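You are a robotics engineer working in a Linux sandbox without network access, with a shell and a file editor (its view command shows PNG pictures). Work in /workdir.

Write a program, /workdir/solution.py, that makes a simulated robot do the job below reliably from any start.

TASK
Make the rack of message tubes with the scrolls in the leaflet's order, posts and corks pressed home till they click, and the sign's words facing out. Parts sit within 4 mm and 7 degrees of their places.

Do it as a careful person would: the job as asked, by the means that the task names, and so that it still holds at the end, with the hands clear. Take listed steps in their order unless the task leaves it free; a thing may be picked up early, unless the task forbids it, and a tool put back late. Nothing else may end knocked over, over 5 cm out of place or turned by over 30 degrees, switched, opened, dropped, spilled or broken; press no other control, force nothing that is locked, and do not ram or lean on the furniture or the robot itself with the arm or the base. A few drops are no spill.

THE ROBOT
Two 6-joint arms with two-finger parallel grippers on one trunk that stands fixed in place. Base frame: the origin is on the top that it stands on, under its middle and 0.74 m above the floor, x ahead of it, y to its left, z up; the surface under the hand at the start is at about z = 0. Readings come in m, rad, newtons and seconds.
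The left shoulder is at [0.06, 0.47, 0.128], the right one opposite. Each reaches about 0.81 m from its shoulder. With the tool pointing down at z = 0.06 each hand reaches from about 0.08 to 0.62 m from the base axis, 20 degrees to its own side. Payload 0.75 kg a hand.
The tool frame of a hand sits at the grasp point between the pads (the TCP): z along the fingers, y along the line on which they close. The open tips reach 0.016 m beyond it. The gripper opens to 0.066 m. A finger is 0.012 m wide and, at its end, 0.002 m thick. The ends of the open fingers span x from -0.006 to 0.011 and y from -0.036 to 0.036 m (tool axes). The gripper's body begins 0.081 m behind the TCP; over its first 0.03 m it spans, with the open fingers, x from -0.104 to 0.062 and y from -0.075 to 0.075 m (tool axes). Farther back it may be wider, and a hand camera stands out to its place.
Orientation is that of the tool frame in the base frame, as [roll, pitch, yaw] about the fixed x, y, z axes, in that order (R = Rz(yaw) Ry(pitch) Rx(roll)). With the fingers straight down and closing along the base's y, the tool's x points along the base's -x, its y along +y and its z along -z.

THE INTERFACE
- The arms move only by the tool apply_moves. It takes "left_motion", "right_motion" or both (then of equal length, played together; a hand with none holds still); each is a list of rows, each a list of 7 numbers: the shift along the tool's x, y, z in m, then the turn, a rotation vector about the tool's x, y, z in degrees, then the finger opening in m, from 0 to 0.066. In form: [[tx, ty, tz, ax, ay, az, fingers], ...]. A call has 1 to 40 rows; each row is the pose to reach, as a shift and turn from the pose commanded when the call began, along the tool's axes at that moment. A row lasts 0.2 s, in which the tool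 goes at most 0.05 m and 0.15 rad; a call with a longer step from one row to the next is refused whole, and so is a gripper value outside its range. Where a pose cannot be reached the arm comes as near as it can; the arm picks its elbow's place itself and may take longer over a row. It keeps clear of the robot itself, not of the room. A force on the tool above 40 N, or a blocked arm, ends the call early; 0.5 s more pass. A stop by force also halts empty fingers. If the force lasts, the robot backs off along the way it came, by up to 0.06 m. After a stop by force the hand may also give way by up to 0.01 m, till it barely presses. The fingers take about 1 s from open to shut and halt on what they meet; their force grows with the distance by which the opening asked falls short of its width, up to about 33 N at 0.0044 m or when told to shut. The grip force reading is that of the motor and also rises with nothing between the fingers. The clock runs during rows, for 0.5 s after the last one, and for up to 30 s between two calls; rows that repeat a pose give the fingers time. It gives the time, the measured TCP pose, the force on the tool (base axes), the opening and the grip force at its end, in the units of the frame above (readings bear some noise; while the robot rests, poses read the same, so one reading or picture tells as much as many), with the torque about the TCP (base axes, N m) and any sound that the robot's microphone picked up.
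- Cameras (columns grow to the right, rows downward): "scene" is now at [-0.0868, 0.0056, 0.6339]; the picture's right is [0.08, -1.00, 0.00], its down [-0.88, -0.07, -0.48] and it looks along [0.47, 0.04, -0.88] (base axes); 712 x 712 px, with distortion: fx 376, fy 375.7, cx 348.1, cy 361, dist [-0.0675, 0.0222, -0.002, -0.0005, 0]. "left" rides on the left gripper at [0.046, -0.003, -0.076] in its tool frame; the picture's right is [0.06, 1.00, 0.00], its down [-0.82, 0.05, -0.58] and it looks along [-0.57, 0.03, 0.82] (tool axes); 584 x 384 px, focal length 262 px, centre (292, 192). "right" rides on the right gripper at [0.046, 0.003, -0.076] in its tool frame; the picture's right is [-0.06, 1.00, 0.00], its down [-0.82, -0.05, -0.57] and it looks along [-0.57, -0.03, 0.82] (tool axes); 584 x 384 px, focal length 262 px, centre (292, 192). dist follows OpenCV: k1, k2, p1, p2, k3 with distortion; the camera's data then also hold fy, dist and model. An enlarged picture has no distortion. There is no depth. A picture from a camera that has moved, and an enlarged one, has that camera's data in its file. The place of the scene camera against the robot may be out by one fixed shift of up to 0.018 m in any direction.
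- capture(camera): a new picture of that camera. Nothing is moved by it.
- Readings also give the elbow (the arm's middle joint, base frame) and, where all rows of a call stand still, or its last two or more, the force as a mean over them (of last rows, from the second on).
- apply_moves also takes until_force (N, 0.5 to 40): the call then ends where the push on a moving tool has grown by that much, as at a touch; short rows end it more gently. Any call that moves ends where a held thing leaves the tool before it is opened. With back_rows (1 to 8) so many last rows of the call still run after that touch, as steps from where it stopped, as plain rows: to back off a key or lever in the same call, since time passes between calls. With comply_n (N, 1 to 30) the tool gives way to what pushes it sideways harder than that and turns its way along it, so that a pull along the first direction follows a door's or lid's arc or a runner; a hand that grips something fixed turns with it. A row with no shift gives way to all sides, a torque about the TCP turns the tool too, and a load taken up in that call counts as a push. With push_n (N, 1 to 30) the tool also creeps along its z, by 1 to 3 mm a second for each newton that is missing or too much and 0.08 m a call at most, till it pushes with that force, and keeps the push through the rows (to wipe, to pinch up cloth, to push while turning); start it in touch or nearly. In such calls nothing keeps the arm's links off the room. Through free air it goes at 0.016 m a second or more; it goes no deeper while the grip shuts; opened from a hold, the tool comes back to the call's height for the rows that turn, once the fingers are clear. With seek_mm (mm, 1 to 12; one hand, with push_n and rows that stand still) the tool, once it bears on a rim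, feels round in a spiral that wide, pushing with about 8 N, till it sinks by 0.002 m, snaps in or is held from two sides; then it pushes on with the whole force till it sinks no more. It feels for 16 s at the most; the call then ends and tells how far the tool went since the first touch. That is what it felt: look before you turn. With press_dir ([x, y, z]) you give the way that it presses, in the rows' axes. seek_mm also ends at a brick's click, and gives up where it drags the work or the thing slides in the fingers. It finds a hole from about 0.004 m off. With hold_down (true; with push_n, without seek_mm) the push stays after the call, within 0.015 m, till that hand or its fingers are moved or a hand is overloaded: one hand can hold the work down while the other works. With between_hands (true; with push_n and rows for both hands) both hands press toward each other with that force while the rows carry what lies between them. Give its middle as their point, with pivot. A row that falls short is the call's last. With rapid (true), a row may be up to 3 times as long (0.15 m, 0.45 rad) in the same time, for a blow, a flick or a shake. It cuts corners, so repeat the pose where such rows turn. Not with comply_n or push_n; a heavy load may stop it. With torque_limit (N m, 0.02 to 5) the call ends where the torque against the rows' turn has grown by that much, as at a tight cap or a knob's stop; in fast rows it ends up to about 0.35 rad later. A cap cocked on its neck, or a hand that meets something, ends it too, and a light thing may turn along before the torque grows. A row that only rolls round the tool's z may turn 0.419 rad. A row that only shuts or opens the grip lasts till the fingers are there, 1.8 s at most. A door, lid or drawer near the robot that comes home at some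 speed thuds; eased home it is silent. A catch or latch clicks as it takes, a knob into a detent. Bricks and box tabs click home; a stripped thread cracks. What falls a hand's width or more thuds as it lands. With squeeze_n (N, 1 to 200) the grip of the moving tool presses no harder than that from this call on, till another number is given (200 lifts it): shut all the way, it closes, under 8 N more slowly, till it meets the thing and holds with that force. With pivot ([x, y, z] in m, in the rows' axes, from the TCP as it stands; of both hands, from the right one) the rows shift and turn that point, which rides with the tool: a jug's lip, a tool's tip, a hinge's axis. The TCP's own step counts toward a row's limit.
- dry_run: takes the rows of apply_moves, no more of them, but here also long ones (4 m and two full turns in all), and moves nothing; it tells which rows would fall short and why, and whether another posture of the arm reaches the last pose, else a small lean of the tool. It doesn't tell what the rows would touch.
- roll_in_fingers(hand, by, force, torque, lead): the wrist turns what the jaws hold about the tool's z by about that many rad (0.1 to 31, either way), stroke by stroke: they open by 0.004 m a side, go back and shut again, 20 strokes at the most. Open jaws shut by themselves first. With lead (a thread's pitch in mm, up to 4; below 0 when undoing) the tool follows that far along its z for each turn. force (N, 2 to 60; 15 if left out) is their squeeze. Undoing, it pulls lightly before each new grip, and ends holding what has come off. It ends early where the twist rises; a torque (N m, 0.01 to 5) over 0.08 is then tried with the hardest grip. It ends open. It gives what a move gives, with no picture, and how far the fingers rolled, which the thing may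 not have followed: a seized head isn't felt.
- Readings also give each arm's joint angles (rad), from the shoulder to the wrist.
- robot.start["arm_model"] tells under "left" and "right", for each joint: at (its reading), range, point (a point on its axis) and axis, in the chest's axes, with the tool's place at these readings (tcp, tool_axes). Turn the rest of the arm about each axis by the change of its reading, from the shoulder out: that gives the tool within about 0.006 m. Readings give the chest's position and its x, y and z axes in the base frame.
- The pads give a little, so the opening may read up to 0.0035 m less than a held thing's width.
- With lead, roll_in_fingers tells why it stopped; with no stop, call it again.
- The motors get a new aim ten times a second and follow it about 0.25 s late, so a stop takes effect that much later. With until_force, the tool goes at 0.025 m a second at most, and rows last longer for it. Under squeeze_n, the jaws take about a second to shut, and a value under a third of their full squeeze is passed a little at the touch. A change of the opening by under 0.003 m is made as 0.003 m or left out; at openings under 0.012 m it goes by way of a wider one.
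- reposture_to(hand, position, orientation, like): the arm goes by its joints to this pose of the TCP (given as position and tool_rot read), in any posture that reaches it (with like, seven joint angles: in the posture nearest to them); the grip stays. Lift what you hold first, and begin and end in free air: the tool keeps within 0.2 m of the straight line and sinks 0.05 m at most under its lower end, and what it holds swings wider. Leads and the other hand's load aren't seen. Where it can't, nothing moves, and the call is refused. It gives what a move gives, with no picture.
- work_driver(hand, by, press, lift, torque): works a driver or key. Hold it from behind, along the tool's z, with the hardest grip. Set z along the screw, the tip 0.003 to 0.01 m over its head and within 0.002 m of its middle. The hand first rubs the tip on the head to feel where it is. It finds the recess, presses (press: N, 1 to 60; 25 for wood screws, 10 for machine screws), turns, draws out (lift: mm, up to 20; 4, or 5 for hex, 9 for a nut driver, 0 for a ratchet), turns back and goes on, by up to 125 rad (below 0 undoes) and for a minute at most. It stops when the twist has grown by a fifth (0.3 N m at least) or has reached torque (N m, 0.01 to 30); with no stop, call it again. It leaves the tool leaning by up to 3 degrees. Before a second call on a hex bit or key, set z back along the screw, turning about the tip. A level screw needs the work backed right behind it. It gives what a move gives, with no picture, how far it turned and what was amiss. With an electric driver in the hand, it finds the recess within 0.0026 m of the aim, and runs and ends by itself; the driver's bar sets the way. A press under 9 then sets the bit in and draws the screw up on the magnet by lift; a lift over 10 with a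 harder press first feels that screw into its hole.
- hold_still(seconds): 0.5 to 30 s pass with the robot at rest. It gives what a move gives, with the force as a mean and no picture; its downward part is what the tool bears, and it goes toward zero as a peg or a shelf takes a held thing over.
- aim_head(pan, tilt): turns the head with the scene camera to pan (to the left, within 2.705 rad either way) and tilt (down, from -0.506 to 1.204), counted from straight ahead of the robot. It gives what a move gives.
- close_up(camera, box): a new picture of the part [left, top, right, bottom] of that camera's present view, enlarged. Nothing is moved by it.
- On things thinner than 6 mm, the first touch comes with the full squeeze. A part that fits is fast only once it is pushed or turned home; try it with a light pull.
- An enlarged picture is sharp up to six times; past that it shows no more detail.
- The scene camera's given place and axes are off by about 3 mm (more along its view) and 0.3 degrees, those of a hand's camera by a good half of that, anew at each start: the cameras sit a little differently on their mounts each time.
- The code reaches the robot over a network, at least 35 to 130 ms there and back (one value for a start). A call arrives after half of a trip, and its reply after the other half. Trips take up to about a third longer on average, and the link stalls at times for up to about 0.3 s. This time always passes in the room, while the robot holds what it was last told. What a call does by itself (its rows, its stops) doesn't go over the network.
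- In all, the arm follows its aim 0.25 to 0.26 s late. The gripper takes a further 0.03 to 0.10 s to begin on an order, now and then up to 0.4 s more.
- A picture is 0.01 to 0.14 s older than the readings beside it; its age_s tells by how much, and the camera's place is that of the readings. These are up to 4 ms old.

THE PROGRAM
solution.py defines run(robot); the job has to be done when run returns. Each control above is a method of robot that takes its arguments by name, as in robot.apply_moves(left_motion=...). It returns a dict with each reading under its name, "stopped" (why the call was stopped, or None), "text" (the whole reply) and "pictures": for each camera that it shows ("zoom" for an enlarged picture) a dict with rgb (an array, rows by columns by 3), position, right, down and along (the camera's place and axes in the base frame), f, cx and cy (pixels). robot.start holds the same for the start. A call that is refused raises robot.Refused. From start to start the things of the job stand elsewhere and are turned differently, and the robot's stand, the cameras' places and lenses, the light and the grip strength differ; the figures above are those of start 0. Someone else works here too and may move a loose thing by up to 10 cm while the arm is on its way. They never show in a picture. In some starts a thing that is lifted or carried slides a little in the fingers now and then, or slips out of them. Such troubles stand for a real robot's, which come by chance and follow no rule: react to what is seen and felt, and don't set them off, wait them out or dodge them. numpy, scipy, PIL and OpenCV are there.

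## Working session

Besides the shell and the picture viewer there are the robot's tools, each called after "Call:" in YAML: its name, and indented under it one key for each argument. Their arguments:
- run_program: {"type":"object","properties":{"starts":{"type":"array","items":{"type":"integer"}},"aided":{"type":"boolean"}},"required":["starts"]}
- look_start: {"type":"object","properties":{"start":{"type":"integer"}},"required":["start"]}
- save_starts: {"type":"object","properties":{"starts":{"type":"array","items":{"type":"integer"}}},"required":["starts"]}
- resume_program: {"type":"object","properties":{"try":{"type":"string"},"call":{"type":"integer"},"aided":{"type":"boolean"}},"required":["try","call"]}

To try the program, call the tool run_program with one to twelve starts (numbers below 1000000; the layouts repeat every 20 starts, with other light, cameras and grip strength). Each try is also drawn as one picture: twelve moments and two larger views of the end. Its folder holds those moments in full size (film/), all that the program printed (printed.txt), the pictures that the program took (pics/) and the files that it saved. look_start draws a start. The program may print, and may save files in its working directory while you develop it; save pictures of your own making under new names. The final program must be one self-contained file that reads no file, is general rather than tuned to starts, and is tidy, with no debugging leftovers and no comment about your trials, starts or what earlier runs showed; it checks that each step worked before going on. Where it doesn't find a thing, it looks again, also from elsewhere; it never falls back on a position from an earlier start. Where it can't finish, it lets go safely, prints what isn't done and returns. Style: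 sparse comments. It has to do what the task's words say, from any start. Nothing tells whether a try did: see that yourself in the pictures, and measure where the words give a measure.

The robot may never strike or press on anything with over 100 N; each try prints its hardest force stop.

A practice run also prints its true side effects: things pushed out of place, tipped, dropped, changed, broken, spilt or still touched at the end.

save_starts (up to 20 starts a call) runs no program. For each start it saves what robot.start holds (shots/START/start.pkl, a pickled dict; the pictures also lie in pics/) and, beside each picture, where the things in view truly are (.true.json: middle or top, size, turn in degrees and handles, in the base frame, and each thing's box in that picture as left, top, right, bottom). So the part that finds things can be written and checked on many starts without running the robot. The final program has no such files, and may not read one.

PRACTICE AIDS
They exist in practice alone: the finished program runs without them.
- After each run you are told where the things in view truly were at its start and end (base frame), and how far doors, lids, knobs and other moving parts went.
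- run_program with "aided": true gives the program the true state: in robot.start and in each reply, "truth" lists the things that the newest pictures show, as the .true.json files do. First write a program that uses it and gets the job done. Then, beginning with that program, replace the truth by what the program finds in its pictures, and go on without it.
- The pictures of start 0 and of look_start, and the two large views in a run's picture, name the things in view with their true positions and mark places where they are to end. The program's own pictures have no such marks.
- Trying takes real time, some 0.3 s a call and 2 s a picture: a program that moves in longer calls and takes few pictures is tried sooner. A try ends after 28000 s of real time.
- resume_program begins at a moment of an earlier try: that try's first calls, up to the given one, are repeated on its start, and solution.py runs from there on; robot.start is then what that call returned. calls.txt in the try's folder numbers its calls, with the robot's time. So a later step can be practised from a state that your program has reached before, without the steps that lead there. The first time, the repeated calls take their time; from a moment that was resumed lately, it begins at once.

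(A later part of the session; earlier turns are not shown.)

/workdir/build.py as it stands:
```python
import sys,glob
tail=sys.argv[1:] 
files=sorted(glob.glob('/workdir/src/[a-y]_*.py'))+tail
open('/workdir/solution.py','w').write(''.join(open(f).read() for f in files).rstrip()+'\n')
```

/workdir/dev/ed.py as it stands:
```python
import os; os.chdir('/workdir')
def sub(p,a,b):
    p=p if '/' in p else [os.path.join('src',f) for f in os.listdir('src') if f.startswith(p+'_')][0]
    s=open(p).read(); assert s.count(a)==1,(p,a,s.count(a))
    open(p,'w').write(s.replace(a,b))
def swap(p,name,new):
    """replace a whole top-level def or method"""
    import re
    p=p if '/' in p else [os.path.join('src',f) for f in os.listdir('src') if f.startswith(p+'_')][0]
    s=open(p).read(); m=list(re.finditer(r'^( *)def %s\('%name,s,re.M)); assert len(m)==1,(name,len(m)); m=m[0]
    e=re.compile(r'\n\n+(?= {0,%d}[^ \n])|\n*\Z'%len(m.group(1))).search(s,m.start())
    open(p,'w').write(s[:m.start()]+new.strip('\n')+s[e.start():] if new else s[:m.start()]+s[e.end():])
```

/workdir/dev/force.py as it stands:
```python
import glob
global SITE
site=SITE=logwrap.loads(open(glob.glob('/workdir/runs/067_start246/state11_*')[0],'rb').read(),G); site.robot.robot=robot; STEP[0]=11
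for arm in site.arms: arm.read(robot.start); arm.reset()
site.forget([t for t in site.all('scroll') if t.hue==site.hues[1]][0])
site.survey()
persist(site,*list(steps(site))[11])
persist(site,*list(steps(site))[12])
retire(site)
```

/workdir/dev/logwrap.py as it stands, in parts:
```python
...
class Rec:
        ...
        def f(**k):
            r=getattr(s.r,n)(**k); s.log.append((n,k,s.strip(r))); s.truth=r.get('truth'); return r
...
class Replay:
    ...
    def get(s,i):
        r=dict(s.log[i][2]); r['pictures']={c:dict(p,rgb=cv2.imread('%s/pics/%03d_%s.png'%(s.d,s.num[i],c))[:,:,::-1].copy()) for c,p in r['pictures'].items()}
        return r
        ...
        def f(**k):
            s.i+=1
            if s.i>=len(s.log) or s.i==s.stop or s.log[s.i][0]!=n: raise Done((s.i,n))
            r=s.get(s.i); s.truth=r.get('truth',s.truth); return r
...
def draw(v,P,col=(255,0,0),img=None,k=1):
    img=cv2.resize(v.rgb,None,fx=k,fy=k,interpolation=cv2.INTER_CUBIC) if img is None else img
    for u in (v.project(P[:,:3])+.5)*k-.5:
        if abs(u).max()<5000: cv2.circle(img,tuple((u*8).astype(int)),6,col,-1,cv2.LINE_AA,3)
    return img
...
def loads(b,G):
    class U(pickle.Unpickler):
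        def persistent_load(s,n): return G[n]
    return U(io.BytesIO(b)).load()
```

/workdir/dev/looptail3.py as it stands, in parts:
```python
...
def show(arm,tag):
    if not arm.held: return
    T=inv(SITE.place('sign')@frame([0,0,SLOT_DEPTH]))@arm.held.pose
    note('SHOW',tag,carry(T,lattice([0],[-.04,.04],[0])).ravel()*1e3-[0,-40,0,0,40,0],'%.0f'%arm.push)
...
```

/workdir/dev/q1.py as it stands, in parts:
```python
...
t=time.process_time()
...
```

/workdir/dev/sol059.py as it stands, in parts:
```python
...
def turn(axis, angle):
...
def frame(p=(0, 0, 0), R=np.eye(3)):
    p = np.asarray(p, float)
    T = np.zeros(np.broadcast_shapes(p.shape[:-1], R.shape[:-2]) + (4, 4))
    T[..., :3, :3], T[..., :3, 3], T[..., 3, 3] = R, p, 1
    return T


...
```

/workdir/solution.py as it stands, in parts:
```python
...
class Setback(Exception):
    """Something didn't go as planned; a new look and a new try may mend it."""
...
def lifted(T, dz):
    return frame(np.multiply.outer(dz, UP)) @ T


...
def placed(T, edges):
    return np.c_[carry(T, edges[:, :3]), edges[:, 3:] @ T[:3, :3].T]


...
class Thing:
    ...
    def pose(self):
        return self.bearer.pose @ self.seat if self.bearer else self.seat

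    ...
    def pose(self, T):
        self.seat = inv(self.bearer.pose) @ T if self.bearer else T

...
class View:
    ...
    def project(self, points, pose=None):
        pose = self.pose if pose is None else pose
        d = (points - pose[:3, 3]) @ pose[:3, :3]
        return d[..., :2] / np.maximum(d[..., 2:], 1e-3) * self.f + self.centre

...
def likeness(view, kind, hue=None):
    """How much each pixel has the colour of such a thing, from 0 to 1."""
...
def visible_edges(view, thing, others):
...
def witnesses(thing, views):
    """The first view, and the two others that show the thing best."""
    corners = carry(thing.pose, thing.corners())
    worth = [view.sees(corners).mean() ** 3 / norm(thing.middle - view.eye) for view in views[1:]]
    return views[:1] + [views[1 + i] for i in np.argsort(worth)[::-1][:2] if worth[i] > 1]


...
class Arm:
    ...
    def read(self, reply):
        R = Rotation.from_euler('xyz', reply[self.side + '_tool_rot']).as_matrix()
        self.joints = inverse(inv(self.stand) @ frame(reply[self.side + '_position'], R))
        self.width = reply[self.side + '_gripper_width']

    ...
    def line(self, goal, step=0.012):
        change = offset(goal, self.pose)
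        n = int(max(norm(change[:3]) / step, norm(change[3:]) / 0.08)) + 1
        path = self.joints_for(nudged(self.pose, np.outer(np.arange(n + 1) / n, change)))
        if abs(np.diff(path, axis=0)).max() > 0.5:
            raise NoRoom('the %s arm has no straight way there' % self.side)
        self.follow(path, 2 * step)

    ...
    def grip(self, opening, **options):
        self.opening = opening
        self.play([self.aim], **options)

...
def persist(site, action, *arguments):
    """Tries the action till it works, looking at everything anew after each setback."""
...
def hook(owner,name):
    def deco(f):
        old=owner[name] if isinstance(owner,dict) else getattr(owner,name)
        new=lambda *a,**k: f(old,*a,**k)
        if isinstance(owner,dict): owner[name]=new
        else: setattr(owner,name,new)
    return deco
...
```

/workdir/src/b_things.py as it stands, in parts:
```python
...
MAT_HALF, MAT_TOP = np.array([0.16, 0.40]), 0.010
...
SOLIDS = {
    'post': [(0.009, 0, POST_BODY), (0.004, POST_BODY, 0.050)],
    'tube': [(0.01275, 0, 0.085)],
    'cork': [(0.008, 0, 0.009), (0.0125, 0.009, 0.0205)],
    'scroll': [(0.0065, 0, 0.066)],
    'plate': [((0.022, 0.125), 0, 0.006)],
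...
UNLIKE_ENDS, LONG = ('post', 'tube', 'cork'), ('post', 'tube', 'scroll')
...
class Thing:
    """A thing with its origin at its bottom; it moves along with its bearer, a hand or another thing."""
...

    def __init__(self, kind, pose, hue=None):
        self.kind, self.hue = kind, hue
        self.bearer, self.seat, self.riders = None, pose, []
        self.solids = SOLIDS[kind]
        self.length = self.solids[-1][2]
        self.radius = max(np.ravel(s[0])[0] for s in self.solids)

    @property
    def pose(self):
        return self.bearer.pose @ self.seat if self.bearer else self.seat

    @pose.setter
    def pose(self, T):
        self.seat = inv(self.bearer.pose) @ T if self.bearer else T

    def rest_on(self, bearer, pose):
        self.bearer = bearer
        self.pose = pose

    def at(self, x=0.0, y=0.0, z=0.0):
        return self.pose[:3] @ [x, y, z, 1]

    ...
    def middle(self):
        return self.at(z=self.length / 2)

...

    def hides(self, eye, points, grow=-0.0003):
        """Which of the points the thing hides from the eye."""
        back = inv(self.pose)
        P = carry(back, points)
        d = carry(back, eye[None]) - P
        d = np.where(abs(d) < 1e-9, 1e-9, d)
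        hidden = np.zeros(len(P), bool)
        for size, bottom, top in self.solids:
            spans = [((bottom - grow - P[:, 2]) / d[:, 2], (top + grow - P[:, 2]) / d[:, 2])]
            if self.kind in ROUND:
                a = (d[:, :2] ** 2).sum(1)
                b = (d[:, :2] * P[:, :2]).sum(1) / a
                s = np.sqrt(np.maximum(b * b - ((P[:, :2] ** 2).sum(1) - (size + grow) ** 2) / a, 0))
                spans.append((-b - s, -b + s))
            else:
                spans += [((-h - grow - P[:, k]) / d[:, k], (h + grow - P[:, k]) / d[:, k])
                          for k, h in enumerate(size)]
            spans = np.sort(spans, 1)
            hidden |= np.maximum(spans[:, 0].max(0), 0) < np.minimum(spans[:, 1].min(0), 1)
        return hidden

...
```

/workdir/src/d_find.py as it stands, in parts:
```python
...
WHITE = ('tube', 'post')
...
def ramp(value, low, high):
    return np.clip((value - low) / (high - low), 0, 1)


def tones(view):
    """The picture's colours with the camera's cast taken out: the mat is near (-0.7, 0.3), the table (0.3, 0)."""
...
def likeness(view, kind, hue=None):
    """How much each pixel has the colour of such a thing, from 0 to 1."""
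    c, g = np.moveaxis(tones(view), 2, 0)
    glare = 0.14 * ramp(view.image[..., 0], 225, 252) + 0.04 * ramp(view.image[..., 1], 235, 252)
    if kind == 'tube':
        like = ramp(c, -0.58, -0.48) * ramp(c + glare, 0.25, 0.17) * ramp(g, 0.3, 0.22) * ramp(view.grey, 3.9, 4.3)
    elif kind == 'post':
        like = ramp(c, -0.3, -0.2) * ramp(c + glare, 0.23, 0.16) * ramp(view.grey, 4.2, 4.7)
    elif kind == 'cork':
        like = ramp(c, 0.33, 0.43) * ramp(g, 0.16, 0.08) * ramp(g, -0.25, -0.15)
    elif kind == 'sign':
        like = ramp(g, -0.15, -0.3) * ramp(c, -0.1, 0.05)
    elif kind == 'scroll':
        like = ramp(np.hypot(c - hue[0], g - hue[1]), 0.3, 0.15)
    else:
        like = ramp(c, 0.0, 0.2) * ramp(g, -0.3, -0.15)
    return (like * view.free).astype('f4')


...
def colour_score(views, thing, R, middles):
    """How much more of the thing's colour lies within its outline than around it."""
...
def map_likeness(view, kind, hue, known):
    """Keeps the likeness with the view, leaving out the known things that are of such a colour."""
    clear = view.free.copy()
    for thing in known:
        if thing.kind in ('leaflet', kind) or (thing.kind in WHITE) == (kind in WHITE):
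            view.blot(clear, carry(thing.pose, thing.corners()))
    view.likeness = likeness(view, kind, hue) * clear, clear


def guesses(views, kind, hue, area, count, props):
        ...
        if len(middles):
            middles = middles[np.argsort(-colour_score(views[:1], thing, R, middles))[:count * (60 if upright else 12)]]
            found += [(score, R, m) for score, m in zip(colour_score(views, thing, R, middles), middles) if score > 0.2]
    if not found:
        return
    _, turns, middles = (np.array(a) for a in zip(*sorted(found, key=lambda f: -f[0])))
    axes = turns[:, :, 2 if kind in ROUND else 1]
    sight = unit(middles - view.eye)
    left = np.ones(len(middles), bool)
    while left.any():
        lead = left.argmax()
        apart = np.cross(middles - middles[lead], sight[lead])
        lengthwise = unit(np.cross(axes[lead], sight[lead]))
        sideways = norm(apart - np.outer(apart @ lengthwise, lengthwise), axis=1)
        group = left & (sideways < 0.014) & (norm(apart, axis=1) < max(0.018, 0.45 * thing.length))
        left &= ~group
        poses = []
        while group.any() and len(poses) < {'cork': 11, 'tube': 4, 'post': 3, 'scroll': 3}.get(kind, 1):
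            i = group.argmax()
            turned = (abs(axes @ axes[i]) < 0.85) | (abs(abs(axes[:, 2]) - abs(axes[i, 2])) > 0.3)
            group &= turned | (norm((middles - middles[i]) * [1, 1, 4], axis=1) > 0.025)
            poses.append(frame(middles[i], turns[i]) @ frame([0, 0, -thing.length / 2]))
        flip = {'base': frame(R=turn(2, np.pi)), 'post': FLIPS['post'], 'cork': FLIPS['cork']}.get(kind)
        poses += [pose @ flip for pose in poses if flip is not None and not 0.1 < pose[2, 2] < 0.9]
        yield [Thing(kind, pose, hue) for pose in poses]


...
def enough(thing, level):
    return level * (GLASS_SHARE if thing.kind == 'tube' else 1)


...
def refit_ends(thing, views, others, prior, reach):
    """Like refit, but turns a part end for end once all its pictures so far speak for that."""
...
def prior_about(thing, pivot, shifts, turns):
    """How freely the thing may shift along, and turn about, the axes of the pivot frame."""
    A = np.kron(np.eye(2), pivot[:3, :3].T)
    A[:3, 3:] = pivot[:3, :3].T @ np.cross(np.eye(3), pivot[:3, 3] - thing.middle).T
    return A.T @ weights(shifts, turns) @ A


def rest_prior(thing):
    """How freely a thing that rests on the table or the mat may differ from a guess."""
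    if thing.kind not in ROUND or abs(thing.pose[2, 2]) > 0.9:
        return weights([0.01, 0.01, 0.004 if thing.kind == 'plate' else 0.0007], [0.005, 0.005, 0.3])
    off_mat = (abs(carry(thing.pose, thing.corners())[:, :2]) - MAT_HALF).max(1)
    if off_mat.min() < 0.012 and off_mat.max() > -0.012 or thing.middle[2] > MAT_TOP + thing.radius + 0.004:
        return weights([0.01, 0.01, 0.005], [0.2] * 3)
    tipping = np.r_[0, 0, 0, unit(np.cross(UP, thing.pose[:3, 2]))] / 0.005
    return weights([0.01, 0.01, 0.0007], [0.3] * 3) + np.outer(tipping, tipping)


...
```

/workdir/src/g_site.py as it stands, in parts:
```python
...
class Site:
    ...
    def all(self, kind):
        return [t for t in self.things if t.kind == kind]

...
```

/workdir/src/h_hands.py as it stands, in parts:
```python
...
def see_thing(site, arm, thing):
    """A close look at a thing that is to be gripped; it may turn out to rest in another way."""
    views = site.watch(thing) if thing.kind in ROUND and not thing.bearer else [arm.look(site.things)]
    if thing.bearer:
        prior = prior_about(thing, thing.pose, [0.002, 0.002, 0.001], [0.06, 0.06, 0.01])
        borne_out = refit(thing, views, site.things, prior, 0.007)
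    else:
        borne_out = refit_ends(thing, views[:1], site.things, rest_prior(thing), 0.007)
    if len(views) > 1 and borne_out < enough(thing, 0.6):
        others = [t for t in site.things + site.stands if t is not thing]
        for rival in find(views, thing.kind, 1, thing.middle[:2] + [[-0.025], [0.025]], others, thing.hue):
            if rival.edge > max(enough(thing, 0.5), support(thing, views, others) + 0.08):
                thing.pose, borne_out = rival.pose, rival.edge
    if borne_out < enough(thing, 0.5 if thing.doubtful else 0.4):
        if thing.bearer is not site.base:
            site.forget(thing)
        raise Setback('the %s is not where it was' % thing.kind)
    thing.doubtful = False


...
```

```bash
cd /workdir; grep -v -e 'fit cork' -e 'block r5' -e 'base r5' -e 'sign r5' runs/068_start246/notes.txt | head -90
```

```text
[36]   fit scroll r4 [-0.3  0.   0.3  0.7 -2.2  1.2] 0.672 
[36] SURVEY c[ 122 -191   20]:1.36 c[81 59 20]:1.31 c[143 249  20]:1.31 c[  78 -392   20]:1.29 c[-28 426  12]:0.99 s[ 108 -166   33]:0.83
[36] STEP 11 scroll 0.04
[36] SETBACK no scroll is to be seen
[36] RECOVER
[68]   fit scroll r4 [  0.4   0.1   0.1   7.1 -22.6  12.1] 0.626 
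[68]   fit scroll r4 [ 0.1 -0.  -0.2 -0.9 -0.3 -0. ] 0.383 
[68] SURVEY c[ 122 -191   20]:1.36 c[81 59 20]:1.31 c[143 249  20]:1.31 c[  78 -392   20]:1.29 c[-28 425  13]:0.99 s[  93 -167   39]:0.78
[68] PLAN scroll cost 1.45 right from [  93.4 -167.2   38.5] up 0.5 pitch 42 goal cpu 0.2
[72]   fit scroll r7 [ 5.5 -0.6 -0.7 12.5 28.2 19.7] 0.7 
[75]   sink 1 [ 0.4 -1.2 -0.9 -5.  -2.7 -0.3] push -0.0 snap
[76]   grip 0 0
[76] SETBACK the fingers missed the scroll
[76] RECOVER
[114]   fit scroll r5 [ -3.5   1.3   0.8  50.5 -17.1  77.3] 0.454 
[114] SURVEY c[ 122 -191   20]:1.36 c[81 59 20]:1.31 c[143 249  20]:1.31 c[  78 -392   20]:1.29 c[-28 425  13]:0.99 s[  95 -166   39]:0.78
[114] PLAN scroll cost 2.18 right from [  95.3 -166.5   38.6] up 0.5 pitch 52 goal cpu 0.2
[118]   fit scroll r7 [  -2.9   -1.8    3.    80.8 -144.5  100.9] 0.491 
[121]   sink 1 [ 0.4 -0.4 -1.  -1.4  0.2  2.9] push 0.0 snap
[122]   grip 0 0.5
[122] SETBACK the fingers missed the scroll
[122] RECOVER
[124]   grip 8.5 9.2
[161]   fit scroll r5 [ -1.9   0.8  -0.9 -41.9  65.4 -58. ] 0.686 
[161] SURVEY c[ 122 -191   20]:1.36 c[81 59 20]:1.31 c[143 249  20]:1.31 c[  78 -392   20]:1.29 c[-28 425  13]:0.99 s[  90 -167   41]:0.78
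[161] PLAN scroll cost 2.3 right from [  90.5 -167.5   40.7] up 0.5 pitch 32 goal cpu 0.2
[166]   fit scroll r7 [  -3.5   -2.5    2.2   50.4 -111.1   58.4] 0.517 
[169]   sink 1 [-0.8 -0.1 -1.1 -3.4  3.6  2.9] push 0.3 snap
[170]   grip 0 0
[170] SETBACK the fingers missed the scroll
[170] RECOVER
[202]   fit scroll r5 [  1.1   2.5  -0.5 -39.6  86.1 -46.9] 0.654 
[202] SURVEY c[ 122 -191   20]:1.36 c[82 59 20]:1.31 c[143 249  20]:1.31 c[  78 -392   20]:1.29 c[-27 425  12]:0.99 s[  88 -167   42]:0.78
[202] PLAN scroll cost 2.66 right from [  88.  -167.5   42.5] up 0.4 pitch -55 goal cpu 0.2
[206]   fit scroll r7 [ -1.6  -2.3   0.5  35.7 -44.3  55.5] 0.521 
[209]   sink 1 [-0.3 -0.1  0.4 -1.5 -0.1 -3. ] push 2.4 snap
[210]   grip 0 0
[210] SETBACK the fingers missed the scroll
[210] RECOVER
[248]   fit scroll r5 [ -0.    0.6  -0.1  44.3 -83.6  43. ] 0.407 
[248]   fit scroll r4 [ 0.   0.  -0.  -0.3  0.7 -0.4] 0.878 
[248] SURVEY c[ 122 -191   20]:1.36 c[81 59 20]:1.31 c[143 249  20]:1.31 c[  78 -392   20]:1.29 c[-28 425  13]:0.99 s[ 116 -162   28]:1.12
[248] PLAN scroll cost 6.01 right from [ 115.7 -162.3   28.3] up 0.4 pitch 60 goal cpu 0.2
[252]   fit scroll r7 [  1.5  -0.4   1.8  21.2 -88.7  -4.1] 0.885 
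[255]   sink 1 [-0.4 -0.9 -2.2 -3.5  3.1  1.6] push -1.2 snap
[256]   grip 0 11.8
[262]   fit scroll r4 [-1.   1.3 -3.  18.9 12.6 -0.1] 0.607 unlocated
[262]   fit scroll r12 [ 0.1 -0.4 -0.5 34.3 12.2 -0.4] 0.814 unlocated
[262]   fit tube r4 [ 0.1 -0.   0.1 -0.3 -2.   0. ] 0.61 unlocated
[262] ENTER scroll right tilt 60
[263]   peck [ 0.2 -0.2 -0.4  4.2  2.4 -0.7] push 0.4
[264]   peck [ 1.2  0.4  2.7 12.  -4.4  0.4] push -2.9
[265]   peck [-0.2 -0.2  0.1  4.6  0.1 -2.6] push 2.2
[266]   sink 1 [-1.  -0.9  0.2  0.5  2.9 -3.8] push 3.4 snap
[266] ENTERED 1
[267] LETGO scroll [-0.9  0.4 40.5]
[269]   grip 24 23.8
[272]   fit scroll r8 [-1.4  2.9 -0.2  1.1 -3.8  0. ] 0.616 unlocated
[272] INSPECT scroll 1 -0.229
[272] STEP 12 scroll 0
[272] PLAN scroll cost 0.977 right from [  72.1 -354.    45.9] up 1.0 pitch 32 goal cpu 0.2
[275]   fit scroll r7 [ 0.1  0.4 -0.   3.7  4.9  0. ] 0.754 
[278]   sink 1 [-1.  -0.8 -0.8 -0.7  4.  -0.9] push 0.2 snap
[279]   grip 0 11.8
[284]   fit scroll r4 [-0.6 -0.3 -0.5  0.9 -1.   0. ] 0.787 
[284]   fit scroll r12 [-0.1 -0.1  0.1  3.8 -3.8  0. ] 0.791 
[284]   fit tube r4 [-0.1 -0.2  0.   0.6 -5.4  0. ] 0.668 
[284] ENTER scroll right tilt 32
[285]   peck [ 1.1 -0.7  0.8  3.4 -2.5 -5.2] push -6.5
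[286]   peck [ 0.3 -0.8 -2.   2.5 -0.7 -1.4] push 0.2
[287]   peck [ 0.9 -1.  -0.9  3.7  3.8 -2.2] push 0.8
[289]   sink 2 [ 2.6 -1.2 -0.8 -0.5 -2.6 -7.2] push 1.5 snap
[289] ENTERED 1
[290] LETGO scroll [-1.2  1.  40.1]
[292]   grip 24 24
[295]   fit scroll r8 [ -1.1   1.9  -0.4   1.5 -11.8  -0. ] 0.524 
[295] INSPECT scroll 1 -0.441
[295] RECOVER
```

```bash
cd /workdir; cat >> dev/q1.py <<'E'
print(np.array(s.hues)*100)
E
cat > dev/q3.py <<'E'
import sys; sys.path.insert(0,'/workdir/dev')
exec(open('/workdir/solution.py').read())
import glob
d='/workdir/runs/067_start246'; ROBOT=logwrap.Replay(d,stop=660); f=glob.glob(d+'/state11_*')[0]; ROBOT.i=int(f[:-4].split('_')[-1])
s=SITE=logwrap.loads(open(f,'rb').read(),G); s.robot.robot=ROBOT
@hook(G,'pick')
def _(old,site,arm,thing,hold):
    old(site,arm,thing,hold)
    arm.line(lifted(arm.pose,.0485)); arm.grip(2*thing.radius+.006); arm.grip(0)
    raise Setback('DROP '+thing.kind)
IMS=[]
@hook(G,'appraise')
def _(old,t,views,known):
    r=old(t,views,known); W=witnesses(t,views); print('    appraise',t.kind,t.middle*1e3,t.pose[:3,2]*100,'%.2f %.2f %.2f'%(r,t.edge,t.colour),len(W))
    for v in (W+W)[:2]:
        k=4; im=logwrap.draw(v,placed(t.pose,visible_edges(v,t,known)[0]),k=k); u=(v.project(t.middle)*k).astype(int)
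        im=(im*(0.5+0.5*cv2.resize(v.likeness[1],None,fx=k,fy=k)[...,None])).astype('u1')
        IMS.append(np.pad(im,((150,150),(150,150),(0,0)))[u[1]:u[1]+300,u[0]:u[0]+300])
    return r
try: persist(s,install,'scroll',0.04,s.hues[1])
except logwrap.Done as e: print(e)
print(np.array(s.hues)*100)
logwrap.show(IMS[0::2]+IMS[1::2],len(IMS)//2)
E
python3 dev/q3.py
```

```text
setback: DROP scroll
    appraise scroll [ 103.  -175.1   16.5] [96.4 26.7 -0. ] 1.00 0.82 0.37 1
    appraise scroll [  91.8 -162.9   43. ] [ -0.  -0. 100.] 0.44 0.33 0.23 1
    appraise scroll [ 105.3 -162.1   16.5] [-71.8  69.6  -0. ] 0.37 0.32 0.09 1
    appraise scroll [  90.3 -167.9   38.6] [-74.8  10.5  65.5] 1.29 0.89 0.92 1
    appraise scroll [ 105.9 -168.2   29.2] [-88.4  -1.9  46.8] 1.15 0.92 0.57 1
    appraise scroll [  96.9 -167.5   35.8] [96.3 26.6  3.1] 0.70 0.51 0.38 1
(654, 'apply_moves')
[[ 34.3 -38.9]
 [ 94.9  34.7]
 [ -4.3  43. ]
 [-58.9   2.8]
 [-10.7 -41.8]]
```

View /workdir/v/a.png

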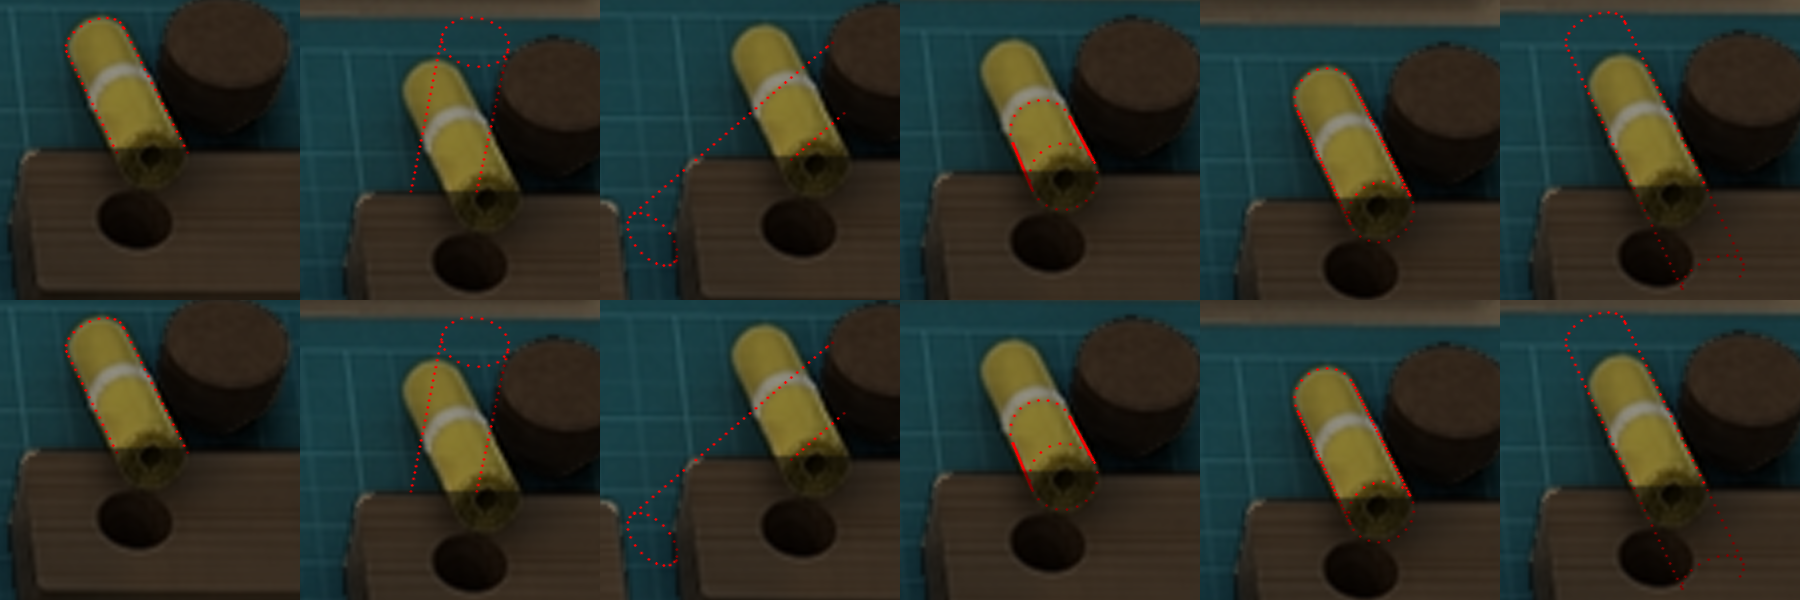

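```bash
cd /workdir; python3 - <<'E'
exec(open('/workdir/dev/ed.py').read())
sub('d','''        like = ramp(np.hypot(c - hue[0], g - hue[1]), 0.3, 0.15)
''','''        # The closing bridges the white band round it.
        like = cv2.morphologyEx(ramp(np.hypot(c - hue[0], g - hue[1]), 0.3, 0.15), cv2.MORPH_CLOSE, np.ones((11, 11)))
''')
sub('d','''    off_mat = (abs(carry''','''    if thing.propped:
        foot = min(thing.at(), thing.at(z=thing.length), key=lambda p: p[2])
        return prior_about(thing, frame(foot), [0.01, 0.01, 0.002], [0.2] * 3)
    off_mat = (abs(carry''')
sub('d',''' or thing.middle[2] > MAT_TOP + thing.radius + 0.004:''',':')
sub('b','''    def hides(self''','''    @property
    def propped(self):
        return self.kind in LONG and self.lying and self.middle[2] > MAT_TOP + self.radius + 0.004

    def hides(self''')
sub('h','''refit_ends(thing, views[:1], site.things, rest_prior(thing), 0.007)
    if len(views) > 1 and borne_out < enough(thing, 0.6):''','''refit_ends(thing, views if thing.propped else views[:1], site.things, rest_prior(thing), 0.007)
    if len(views) > 1 and (thing.propped or borne_out < enough(thing, 0.6)):''')
E
python3 build.py dev/devtail.py; python3 dev/q3.py
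```

```text
setback: DROP scroll
    appraise scroll [ 102.7 -175.1   16.5] [96.4 26.5 -0. ] 1.05 0.82 0.46 1
    appraise scroll [ 128.6 -168.2   16.9] [ 98.   17.3 -10. ] 0.67 0.51 0.33 1
    appraise scroll [  77.7 -158.5   43. ] [ -0.  -0. 100.] 0.49 0.32 0.34 2
    appraise scroll [ 122.5 -166.5   23.1] [-96.4 -17.   20.2] 0.72 0.61 0.36 1
    appraise scroll [  94.1 -168.1   39.4] [-65.8 -23.9  71.5] 0.50 0.50 0.11 2
(654, 'apply_moves')
[[ 34.3 -38.9]
 [ 94.9  34.7]
 [ -4.3  43. ]
 [-58.9   2.8]
 [-10.7 -41.8]]
```

Call:
resume_program:
  try: "067_start246"
  call: 616
  aided: true

```text
start 246: the program ran to its end; ended at 1001 s after 88 calls; force stops 0; side effects: none; picture: runs/069_start246/film.png
truly, at the start (base frame, m): rack top plate middle [0.27, 0.015, 0.021], turned -90.0 degrees; message tube middle [0.336, 0.277, 0.053], turned -102.0 degrees; pink message scroll middle [0.437, -0.292, 0.046], turned -90.0 degrees; message tube middle [0.412, 0.465, 0.012], turned -5.0 degrees; yellow message scroll middle [0.437, -0.151, 0.046], turned -90.0 degrees; message tube middle [0.519, 0.317, 0.053], turned -158.0 degrees; green message scroll middle [0.437, -0.339, 0.046], turned -90.0 degrees; message tube middle [0.493, 0.193, 0.053], turned -62.0 degrees; blue message scroll middle [0.437, -0.198, 0.046], turned -90.0 degrees; message tube middle [0.458, -0.016, 0.053], turned 51.0 degrees; purple message scroll middle [0.437, -0.245, 0.046], turned -90.0 degrees; rack sign middle [0.27, -0.225, 0.025], turned -90.0 degrees; rack post middle [0.184, -0.057, 0.009], turned -178.0 degrees; rack post middle [0.179, 0.008, 0.009], turned 44.0 degrees; cork stopper middle [0.508, 0.264, 0.021], turned -102.0 degrees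; cork stopper middle [0.337, 0.432, 0.013], turned -180.0 degrees
truly, at the end (base frame, m): rack top plate middle [0.388, 0.017, 0.069], turned -90.0 degrees; message tube middle [0.388, 0.017, 0.063], turned -167.0 degrees; pink message scroll middle [0.39, 0.096, 0.057], turned -20.0 degrees; message tube middle [0.388, 0.096, 0.063], turned 150.0 degrees; yellow message scroll middle [0.388, 0.059, 0.057], turned 135.0 degrees; message tube middle [0.388, -0.063, 0.063], turned 161.0 degrees; green message scroll middle [0.389, 0.018, 0.057], turned -52.0 degrees; message tube middle [0.389, -0.023, 0.063], turned -95.0 degrees; blue message scroll middle [0.437, -0.198, 0.046], turned -90.0 degrees; message tube middle [0.388, 0.057, 0.063], turned 81.0 degrees; purple message scroll middle [0.437, -0.245, 0.046], turned -90.0 degrees; rack sign middle [0.27, -0.225, 0.025], turned -90.0 degrees; rack post middle [0.387, 0.127, 0.051], turned -60.0 degrees; rack post middle [0.389, -0.093, 0.051], turned 126.0 degrees; cork stopper middle [0.508, 0.264, 0.021], turned -102.0 degrees; cork stopper middle [0.337, 0.432, 0.013], turned -180.0 degrees
```

```bash
cd /workdir; grep -v -e 'fit cork' -e 'block r5' -e 'base r5' -e 'sign r5' runs/069_start246/notes.txt | head -12; python3 - <<'E'
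exec(open('/workdir/dev/ed.py').read())
sub('d','''len(poses) < {'cork': 11, 'tube': 4, 'post': 3, 'scroll': 3}.get(kind, 1):''','''len(poses) < (8 if props else {'cork': 11, 'tube': 4, 'post': 3, 'scroll': 3}.get(kind, 1)):''')
sub('d','''(abs(abs(axes[:, 2]) - abs(axes[i, 2])) > 0.3)''','''(abs(abs(axes[:, 2]) - abs(axes[i, 2])) > 0.1)''')
E
python3 build.py dev/devtail.py; python3 dev/q3.py
```

```text
[36]   fit scroll r4 [-0.1  0.   0.1 -0.1  0.2 -0.2] 0.837 
[36] SURVEY c[ 122 -191   20]:1.36 c[81 59 21]:1.31 c[143 249  20]:1.31 c[  78 -392   20]:1.29 c[-28 425  13]:0.99 s[ 103 -168   32]:1.04
[36] STEP 11 scroll 0.04
[36] PLAN scroll cost 1.77 right from [ 103.1 -167.5   32.2] up 0.5 pitch 42 goal cpu 0.2
[40]   fit scroll r7 [ 2.1 -0.4 -1.6 -4.5  2.5 -8.3] 0.79 
[43]   sink 1 [-0.4  0.2 -0.1 -0.3 -2.5  2.8] push 1.0 snap
[44]   grip 0 11.8
[49]   fit scroll r4 [-0.3 -0.1 -0.1 -2.1  1.1  0. ] 0.683 unlocated
[49]   fit scroll r12 [ 0.1  0.1 -1.1 -5.   4.2  0. ] 0.686 unlocated
[49]   fit tube r4 [ 0.1 -0.1  0.1 -0.4 -2.1  0. ] 0.589 unlocated
[49] ENTER scroll right tilt 42
[50]   peck [ 1.8 -0.9 -0.1 -1.5 -4.4 -0.9] push 0.1
setback: DROP scroll
    appraise scroll [ 102.7 -175.1   16.5] [96.4 26.5 -0. ] 1.05 0.82 0.46 1
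    appraise scroll [ 128.6 -168.2   16.9] [ 98.   17.3 -10. ] 0.67 0.51 0.33 1
    appraise scroll [  77.7 -158.5   43. ] [ -0.  -0. 100.] 0.49 0.32 0.34 2
    appraise scroll [  91.1 -169.4   30.7] [-89.    7.   45.1] 0.60 0.38 0.55 1
    appraise scroll [  96.3 -167.3   36.5] [96.4 26.6  3. ] 0.69 0.49 0.38 1
    appraise scroll [ 103.5 -171.1   31.9] [-57.6  66.3  47.9] 0.37 0.39 0.08 1
    appraise scroll [ 105.  -168.1   29.8] [81.4 40.9 41.2] 0.64 0.55 0.29 1
    appraise scroll [  82.1 -171.5   35.1] [65.3 43.9 61.7] 0.65 0.60 0.22 1
    appraise scroll [ 122.5 -166.5   23.1] [-96.4 -17.   20.2] 0.72 0.61 0.36 1
    appraise scroll [  94.1 -168.1   39.4] [-65.8 -23.9  71.5] 0.50 0.50 0.11 2
(654, 'apply_moves')
[[ 34.3 -38.9]
 [ 94.9  34.7]
 [ -4.3  43. ]
 [-58.9   2.8]
 [-10.7 -41.8]]
```

```bash
cd /workdir; cat > dev/q4.py <<'E'
exec(open('/workdir/dev/q3.py').read().split('IMS=[]')[0])
IMS=[]
@hook(G,'find')
def _(old,views,kind,count,area,known,hue=None):
    r=old(views,kind,count,area,known,hue)
    if kind=='scroll' and not IMS:
        t=Thing('scroll',frame([.1059,-.168,.0295],turn(2,np.pi)@turn(1,np.pi/2-.48))@frame([0,0,-.033]),hue)
        for v in views:
            u=v.project(t.middle).astype(int)
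            if (u>0).all() and (u<v.size).all():
                print(colour_score([v],t,t.pose[:3,:3],t.middle[None]),tones(v)[u[1],u[0]]*100)
                a=np.pad(np.vstack([v.rgb[None],(v.likeness[0][...,None]*[255,255,0]+v.likeness[1][...,None]*[0,0,120]).astype('u1')[None]]),((0,0),(50,50),(50,50),(0,0)))[:,u[1]:u[1]+100,u[0]:u[0]+100]
                IMS.append(cv2.resize(np.vstack(a),None,fx=3,fy=3))
    return r
try: persist(s,install,'scroll',0.04,s.hues[1])
except logwrap.Done as e: print(e)
logwrap.show(IMS,len(IMS))
E
python3 dev/q4.py
```

```text
setback: DROP scroll
[0.6] [85.7 33.1]
[0.] [ 4.  -5.6]
[0.] [21.7 -1. ]
[0.] [ 9.8 -2.4]
[0.] [65.6 29.1]
(654, 'apply_moves')
```

View /workdir/v/a.png

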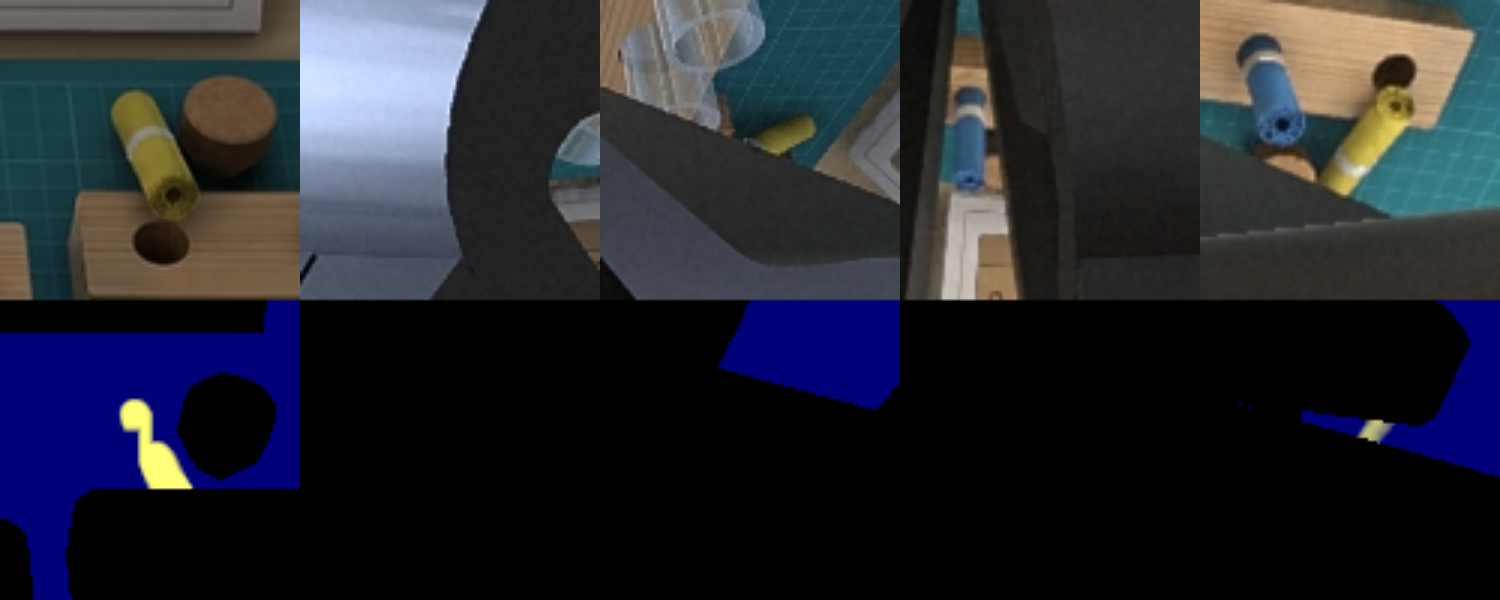

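```bash
cd /workdir; python3 - <<'E'
exec(open('/workdir/dev/ed.py').read())
sub('d','''        like = cv2.morphologyEx(ramp(np.hypot(c - hue[0], g - hue[1]), 0.3, 0.15), cv2.MORPH_CLOSE, np.ones((11, 11)))
''','''        like = cv2.morphologyEx(ramp(np.hypot(c - hue[0], g - hue[1]), 0.3, 0.15), cv2.MORPH_CLOSE,
                                cv2.getStructuringElement(cv2.MORPH_ELLIPSE, (11, 11)))
''')
sub('d','''        while group.any() and len(poses) < (8 if props else {'cork': 11, 'tube': 4, 'post': 3, 'scroll': 3}.get(kind, 1)):''','''        while group.any() and len(poses) < most:''')
sub('d','''axis=1) > 0.025)''','''axis=1) > spacing)''')
sub('d','''    left = np.ones(len(middles), bool)
''','''    most, spacing = (12, 0.012) if props else ({'cork': 11, 'tube': 4, 'post': 3, 'scroll': 3}.get(kind, 1), 0.025)
    left = np.ones(len(middles), bool)
''')
E
python3 build.py dev/devtail.py; python3 dev/q3.py
```

```text
setback: DROP scroll
    appraise scroll [ 102.7 -175.1   16.5] [96.4 26.5 -0. ] 1.05 0.82 0.46 1
    appraise scroll [ 128.6 -168.2   16.9] [ 98.   17.3 -10. ] 0.67 0.51 0.33 1
    appraise scroll [  91.8 -162.9   43. ] [ -0.  -0. 100.] 0.45 0.33 0.24 1
    appraise scroll [  91.1 -169.4   30.7] [-89.    7.   45.1] 0.58 0.38 0.50 1
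    appraise scroll [  96.3 -167.3   36.5] [96.4 26.6  3. ] 0.69 0.49 0.38 1
    appraise scroll [ 103.5 -171.1   31.9] [-57.6  66.3  47.9] 0.39 0.39 0.12 1
    appraise scroll [ 105.4 -170.9   23.4] [92.2 32.5 20.9] 0.71 0.57 0.40 1
    appraise scroll [ 105.  -168.1   29.8] [81.4 40.9 41.2] 0.63 0.55 0.27 1
    appraise scroll [  82.7 -171.9   35. ] [63.1 46.8 61.9] 0.66 0.61 0.21 1
    appraise scroll [ 122.5 -166.5   23.1] [-96.4 -17.   20.2] 0.72 0.61 0.35 1
    appraise scroll [  94.1 -168.1   39.4] [-65.8 -23.9  71.5] 0.50 0.50 0.12 2
(654, 'apply_moves')
[[ 34.3 -38.9]
 [ 94.9  34.7]
 [ -4.3  43. ]
 [-58.9   2.8]
 [-10.7 -41.8]]
```

```bash
cd /workdir; sed -i 's/    r=old(t,views,known); W=/    print("  guess",t.middle*1e3,t.pose[:3,2]*100,colour_score(views,t,t.pose[:3,:3],t.middle[None])*100,end="");r=old(t,views,known); W=/' dev/q3.py; python3 dev/q3.py
```

```text
setback: DROP scroll
  guess [ 102.  -175.    16.5] [96.6 25.9  0. ] [51.6]    appraise scroll [ 102.7 -175.1   16.5] [96.4 26.5 -0. ] 1.05 0.82 0.46 1
  guess [ 129.  -169.    16.5] [100.   0.   0.] [32.9]    appraise scroll [ 128.6 -168.2   16.9] [ 98.   17.3 -10. ] 0.67 0.51 0.33 1
  guess [  90. -166.   43.] [  0.   0. 100.] [28.1]    appraise scroll [  91.8 -162.9   43. ] [ -0.  -0. 100.] 0.45 0.33 0.24 1
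  guess [  93. -169.   33.] [-81.9  21.9  53. ] [65.8]    appraise scroll [  91.1 -169.4   30.7] [-89.    7.   45.1] 0.58 0.38 0.50 1
  guess [  96.  -166.    35.5] [96.6 25.9  0. ] [46.3]    appraise scroll [  96.3 -167.3   36.5] [96.4 26.6  3. ] 0.69 0.49 0.38 1
  guess [ 102.  -169.    28.4] [-65.6  65.6  37.5] [43.8]    appraise scroll [ 103.5 -171.1   31.9] [-57.6  66.3  47.9] 0.39 0.39 0.12 1
  guess [ 105.  -172.    23.2] [94.5 25.3 20.8] [43.4]    appraise scroll [ 105.4 -170.9   23.4] [92.2 32.5 20.9] 0.71 0.57 0.40 1
  guess [  99.  -169.    28.4] [80.3 46.4 37.5] [41.1]    appraise scroll [ 105.  -168.1   29.8] [81.4 40.9 41.2] 0.63 0.55 0.27 1
  guess [  90.  -169.    36.9] [52.5 52.5 66.9] [39.]    appraise scroll [  82.7 -171.9   35. ] [63.1 46.8 61.9] 0.66 0.61 0.21 1
  guess [ 126.  -163.    23.2] [-94.5 -25.3  20.8] [30.1]    appraise scroll [ 122.5 -166.5   23.1] [-96.4 -17.   20.2] 0.72 0.61 0.35 1
  guess [  90.  -166.    36.9] [-52.5 -52.5  66.9] [25.5]    appraise scroll [  94.1 -168.1   39.4] [-65.8 -23.9  71.5] 0.50 0.50 0.12 2
(654, 'apply_moves')
[[ 34.3 -38.9]
 [ 94.9  34.7]
 [ -4.3  43. ]
 [-58.9   2.8]
 [-10.7 -41.8]]
```

```bash
cd /workdir; python3 - <<'E'
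exec(open('/workdir/dev/ed.py').read())
sub('d','''    for thing in known:
        if thing.kind in ('leaflet', kind) or (thing.kind in WHITE) == (kind in WHITE):
''','''    similar = WHITE if kind in WHITE else ('scroll', 'sign') if kind == 'scroll' else set(SOLIDS) - set(WHITE)
    for thing in known:
        if thing.kind == 'leaflet' or thing.kind in similar:
''')
E
python3 build.py dev/devtail.py; python3 dev/q3.py
```

```text
setback: DROP scroll
  guess [ 132.  -166.    16.5] [96.6 25.9  0. ] [41.6]    appraise scroll [ 129.5 -167.6   16.4] [96.8 23.  -9.7] 0.79 0.57 0.43 1
  guess [  99.  -175.    16.5] [96.6 25.9  0. ] [31.9]    appraise scroll [ 102.7 -175.1   16.5] [96.4 26.5 -0. ] 0.97 0.82 0.31 1
  guess [  96.  -175.    16.5] [96.6 25.9  0. ] [29.2]    appraise scroll [ 102.4 -175.2   16.5] [96.4 26.5  0. ] 0.97 0.81 0.32 1
  guess [ 126.  -169.    23.2] [-97.8   0.   20.8] [38.8]    appraise scroll [ 124.  -167.    21.9] [-97.4 -15.2  16.8] 0.71 0.54 0.46 1
  guess [ 117.  -169.    28.4] [89.6 24.  37.5] [35.9]    appraise scroll [ 111.9 -167.9   26.5] [88.4 34.2 31.8] 0.62 0.52 0.32 1
  guess [ 120.  -163.    28.4] [-89.6 -24.   37.5] [34.1]    appraise scroll [ 126.2 -163.5   27.3] [-93.9 -10.   33. ] 0.55 0.49 0.23 1
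  guess [  81.  -172.    35.5] [96.6 25.9  0. ] [32.9]    appraise scroll [  85.2 -170.7   35.7] [96.6 26.   0. ] 0.65 0.50 0.28 1
  guess [  93.  -169.    35.5] [96.6 25.9  0. ] [30.8]    appraise scroll [  95.5 -170.8   29.5] [ 96.8  17.4 -18.4] 0.81 0.65 0.45 1
  guess [  90.  -169.    36.9] [52.5 52.5 66.9] [29.5]    appraise scroll [  82.7 -171.9   35. ] [63.1 46.8 61.9] 0.65 0.61 0.19 1
  guess [  99.  -169.    28.4] [80.3 46.4 37.5] [29.3]    appraise scroll [ 105.  -168.1   29.8] [81.4 40.9 41.2] 0.58 0.55 0.18 1
  guess [ 105.  -172.    23.2] [94.5 25.3 20.8] [29.2]    appraise scroll [ 105.4 -170.9   23.4] [92.2 32.5 20.9] 0.67 0.57 0.31 1
  guess [ 126.  -163.    23.2] [-94.5 -25.3  20.8] [35.9]    appraise scroll [ 122.5 -166.5   23.1] [-96.4 -17.   20.2] 0.78 0.61 0.46 1
  guess [  99.  -154.    16.5] [ 96.6 -25.9   0. ] [24.8]    appraise scroll [ 102.8 -156.5   16.6] [ 95.4 -29.9   0. ] 0.34 0.28 0.13 2
  guess [  93.  -163.    36.9] [-64.4 -37.2  66.9] [42.4]    appraise scroll [  95.2 -168.4   38.7] [-65.8 -21.2  72.3] 0.61 0.49 0.36 2
  guess [  96. -163.   33.] [-84.8   0.   53. ] [34.]    appraise scroll [  91.  -168.2   37.6] [-75.2  10.2  65.1] 0.85 0.70 0.41 2
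  guess [  90.  -169.    36.9] [-71.8  19.2  66.9] [30.9]    appraise scroll [  89.  -168.6   37.8] [-70.9  13.1  69.3] 0.71 0.61 0.32 2
  guess [  81.  -166.    36.9] [-64.4 -37.2  66.9] [28.4]    appraise scroll [  77.4 -165.4   37. ] [-59.2 -41.1  69.3] 0.54 0.48 0.26 2
  guess [  96.  -157.    23.2] [ 84.7 -48.9  20.8] [24.1]    appraise scroll [  97.4 -161.4   22.6] [ 86.1 -47.5  18.2] 0.29 0.29 0.12 2
  guess [  87.  -166.    35.5] [-86.6  50.    0. ] [23.9]    appraise scroll [  85.4 -158.7   31.9] [-87.7  47.8   4.5] 0.35 0.29 0.11 2
  guess [  93.  -160.    28.4] [ 89.6 -24.   37.5] [23.6]    appraise scroll [  94.3 -163.6   31.6] [ 85.6 -23.6  46. ] 0.36 0.34 0.16 2
  guess [  93. -160.   33.] [-60. -60.  53.] [23.4]    appraise scroll [  89.2 -158.4   38.4] [-49.6 -50.   71. ] 0.43 0.40 0.19 2
  guess [  90.  -169.    36.9] [ -0.  -74.3  66.9] [23.3]    appraise scroll [  85.6 -172.8   37.5] [ -6.4 -71.8  69.3] 0.32 0.28 0.19 2
  guess [  87.  -163.    36.9] [ 52.5 -52.5  66.9] [23.1]    appraise scroll [  90.  -166.9   39.5] [ 45.8 -53.4  71. ] 0.38 0.37 0.14 2
  guess [  90.  -163.    36.9] [74.3  0.  66.9] [22.8]    appraise scroll [  87.9 -165.4   38.6] [72.1 -5.1 69.2] 0.45 0.43 0.18 2
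  guess [  93. -160.   33.] [84.8  0.  53. ] [20.]    appraise scroll [  92.5 -162.6   33. ] [84.5 -3.8 53.4] 0.35 0.31 0.21 2
(654, 'apply_moves')
[[ 34.3 -38.9]
 [ 94.9  34.7]
 [ -4.3  43. ]
 [-58.9   2.8]
 [-10.7 -41.8]]
```

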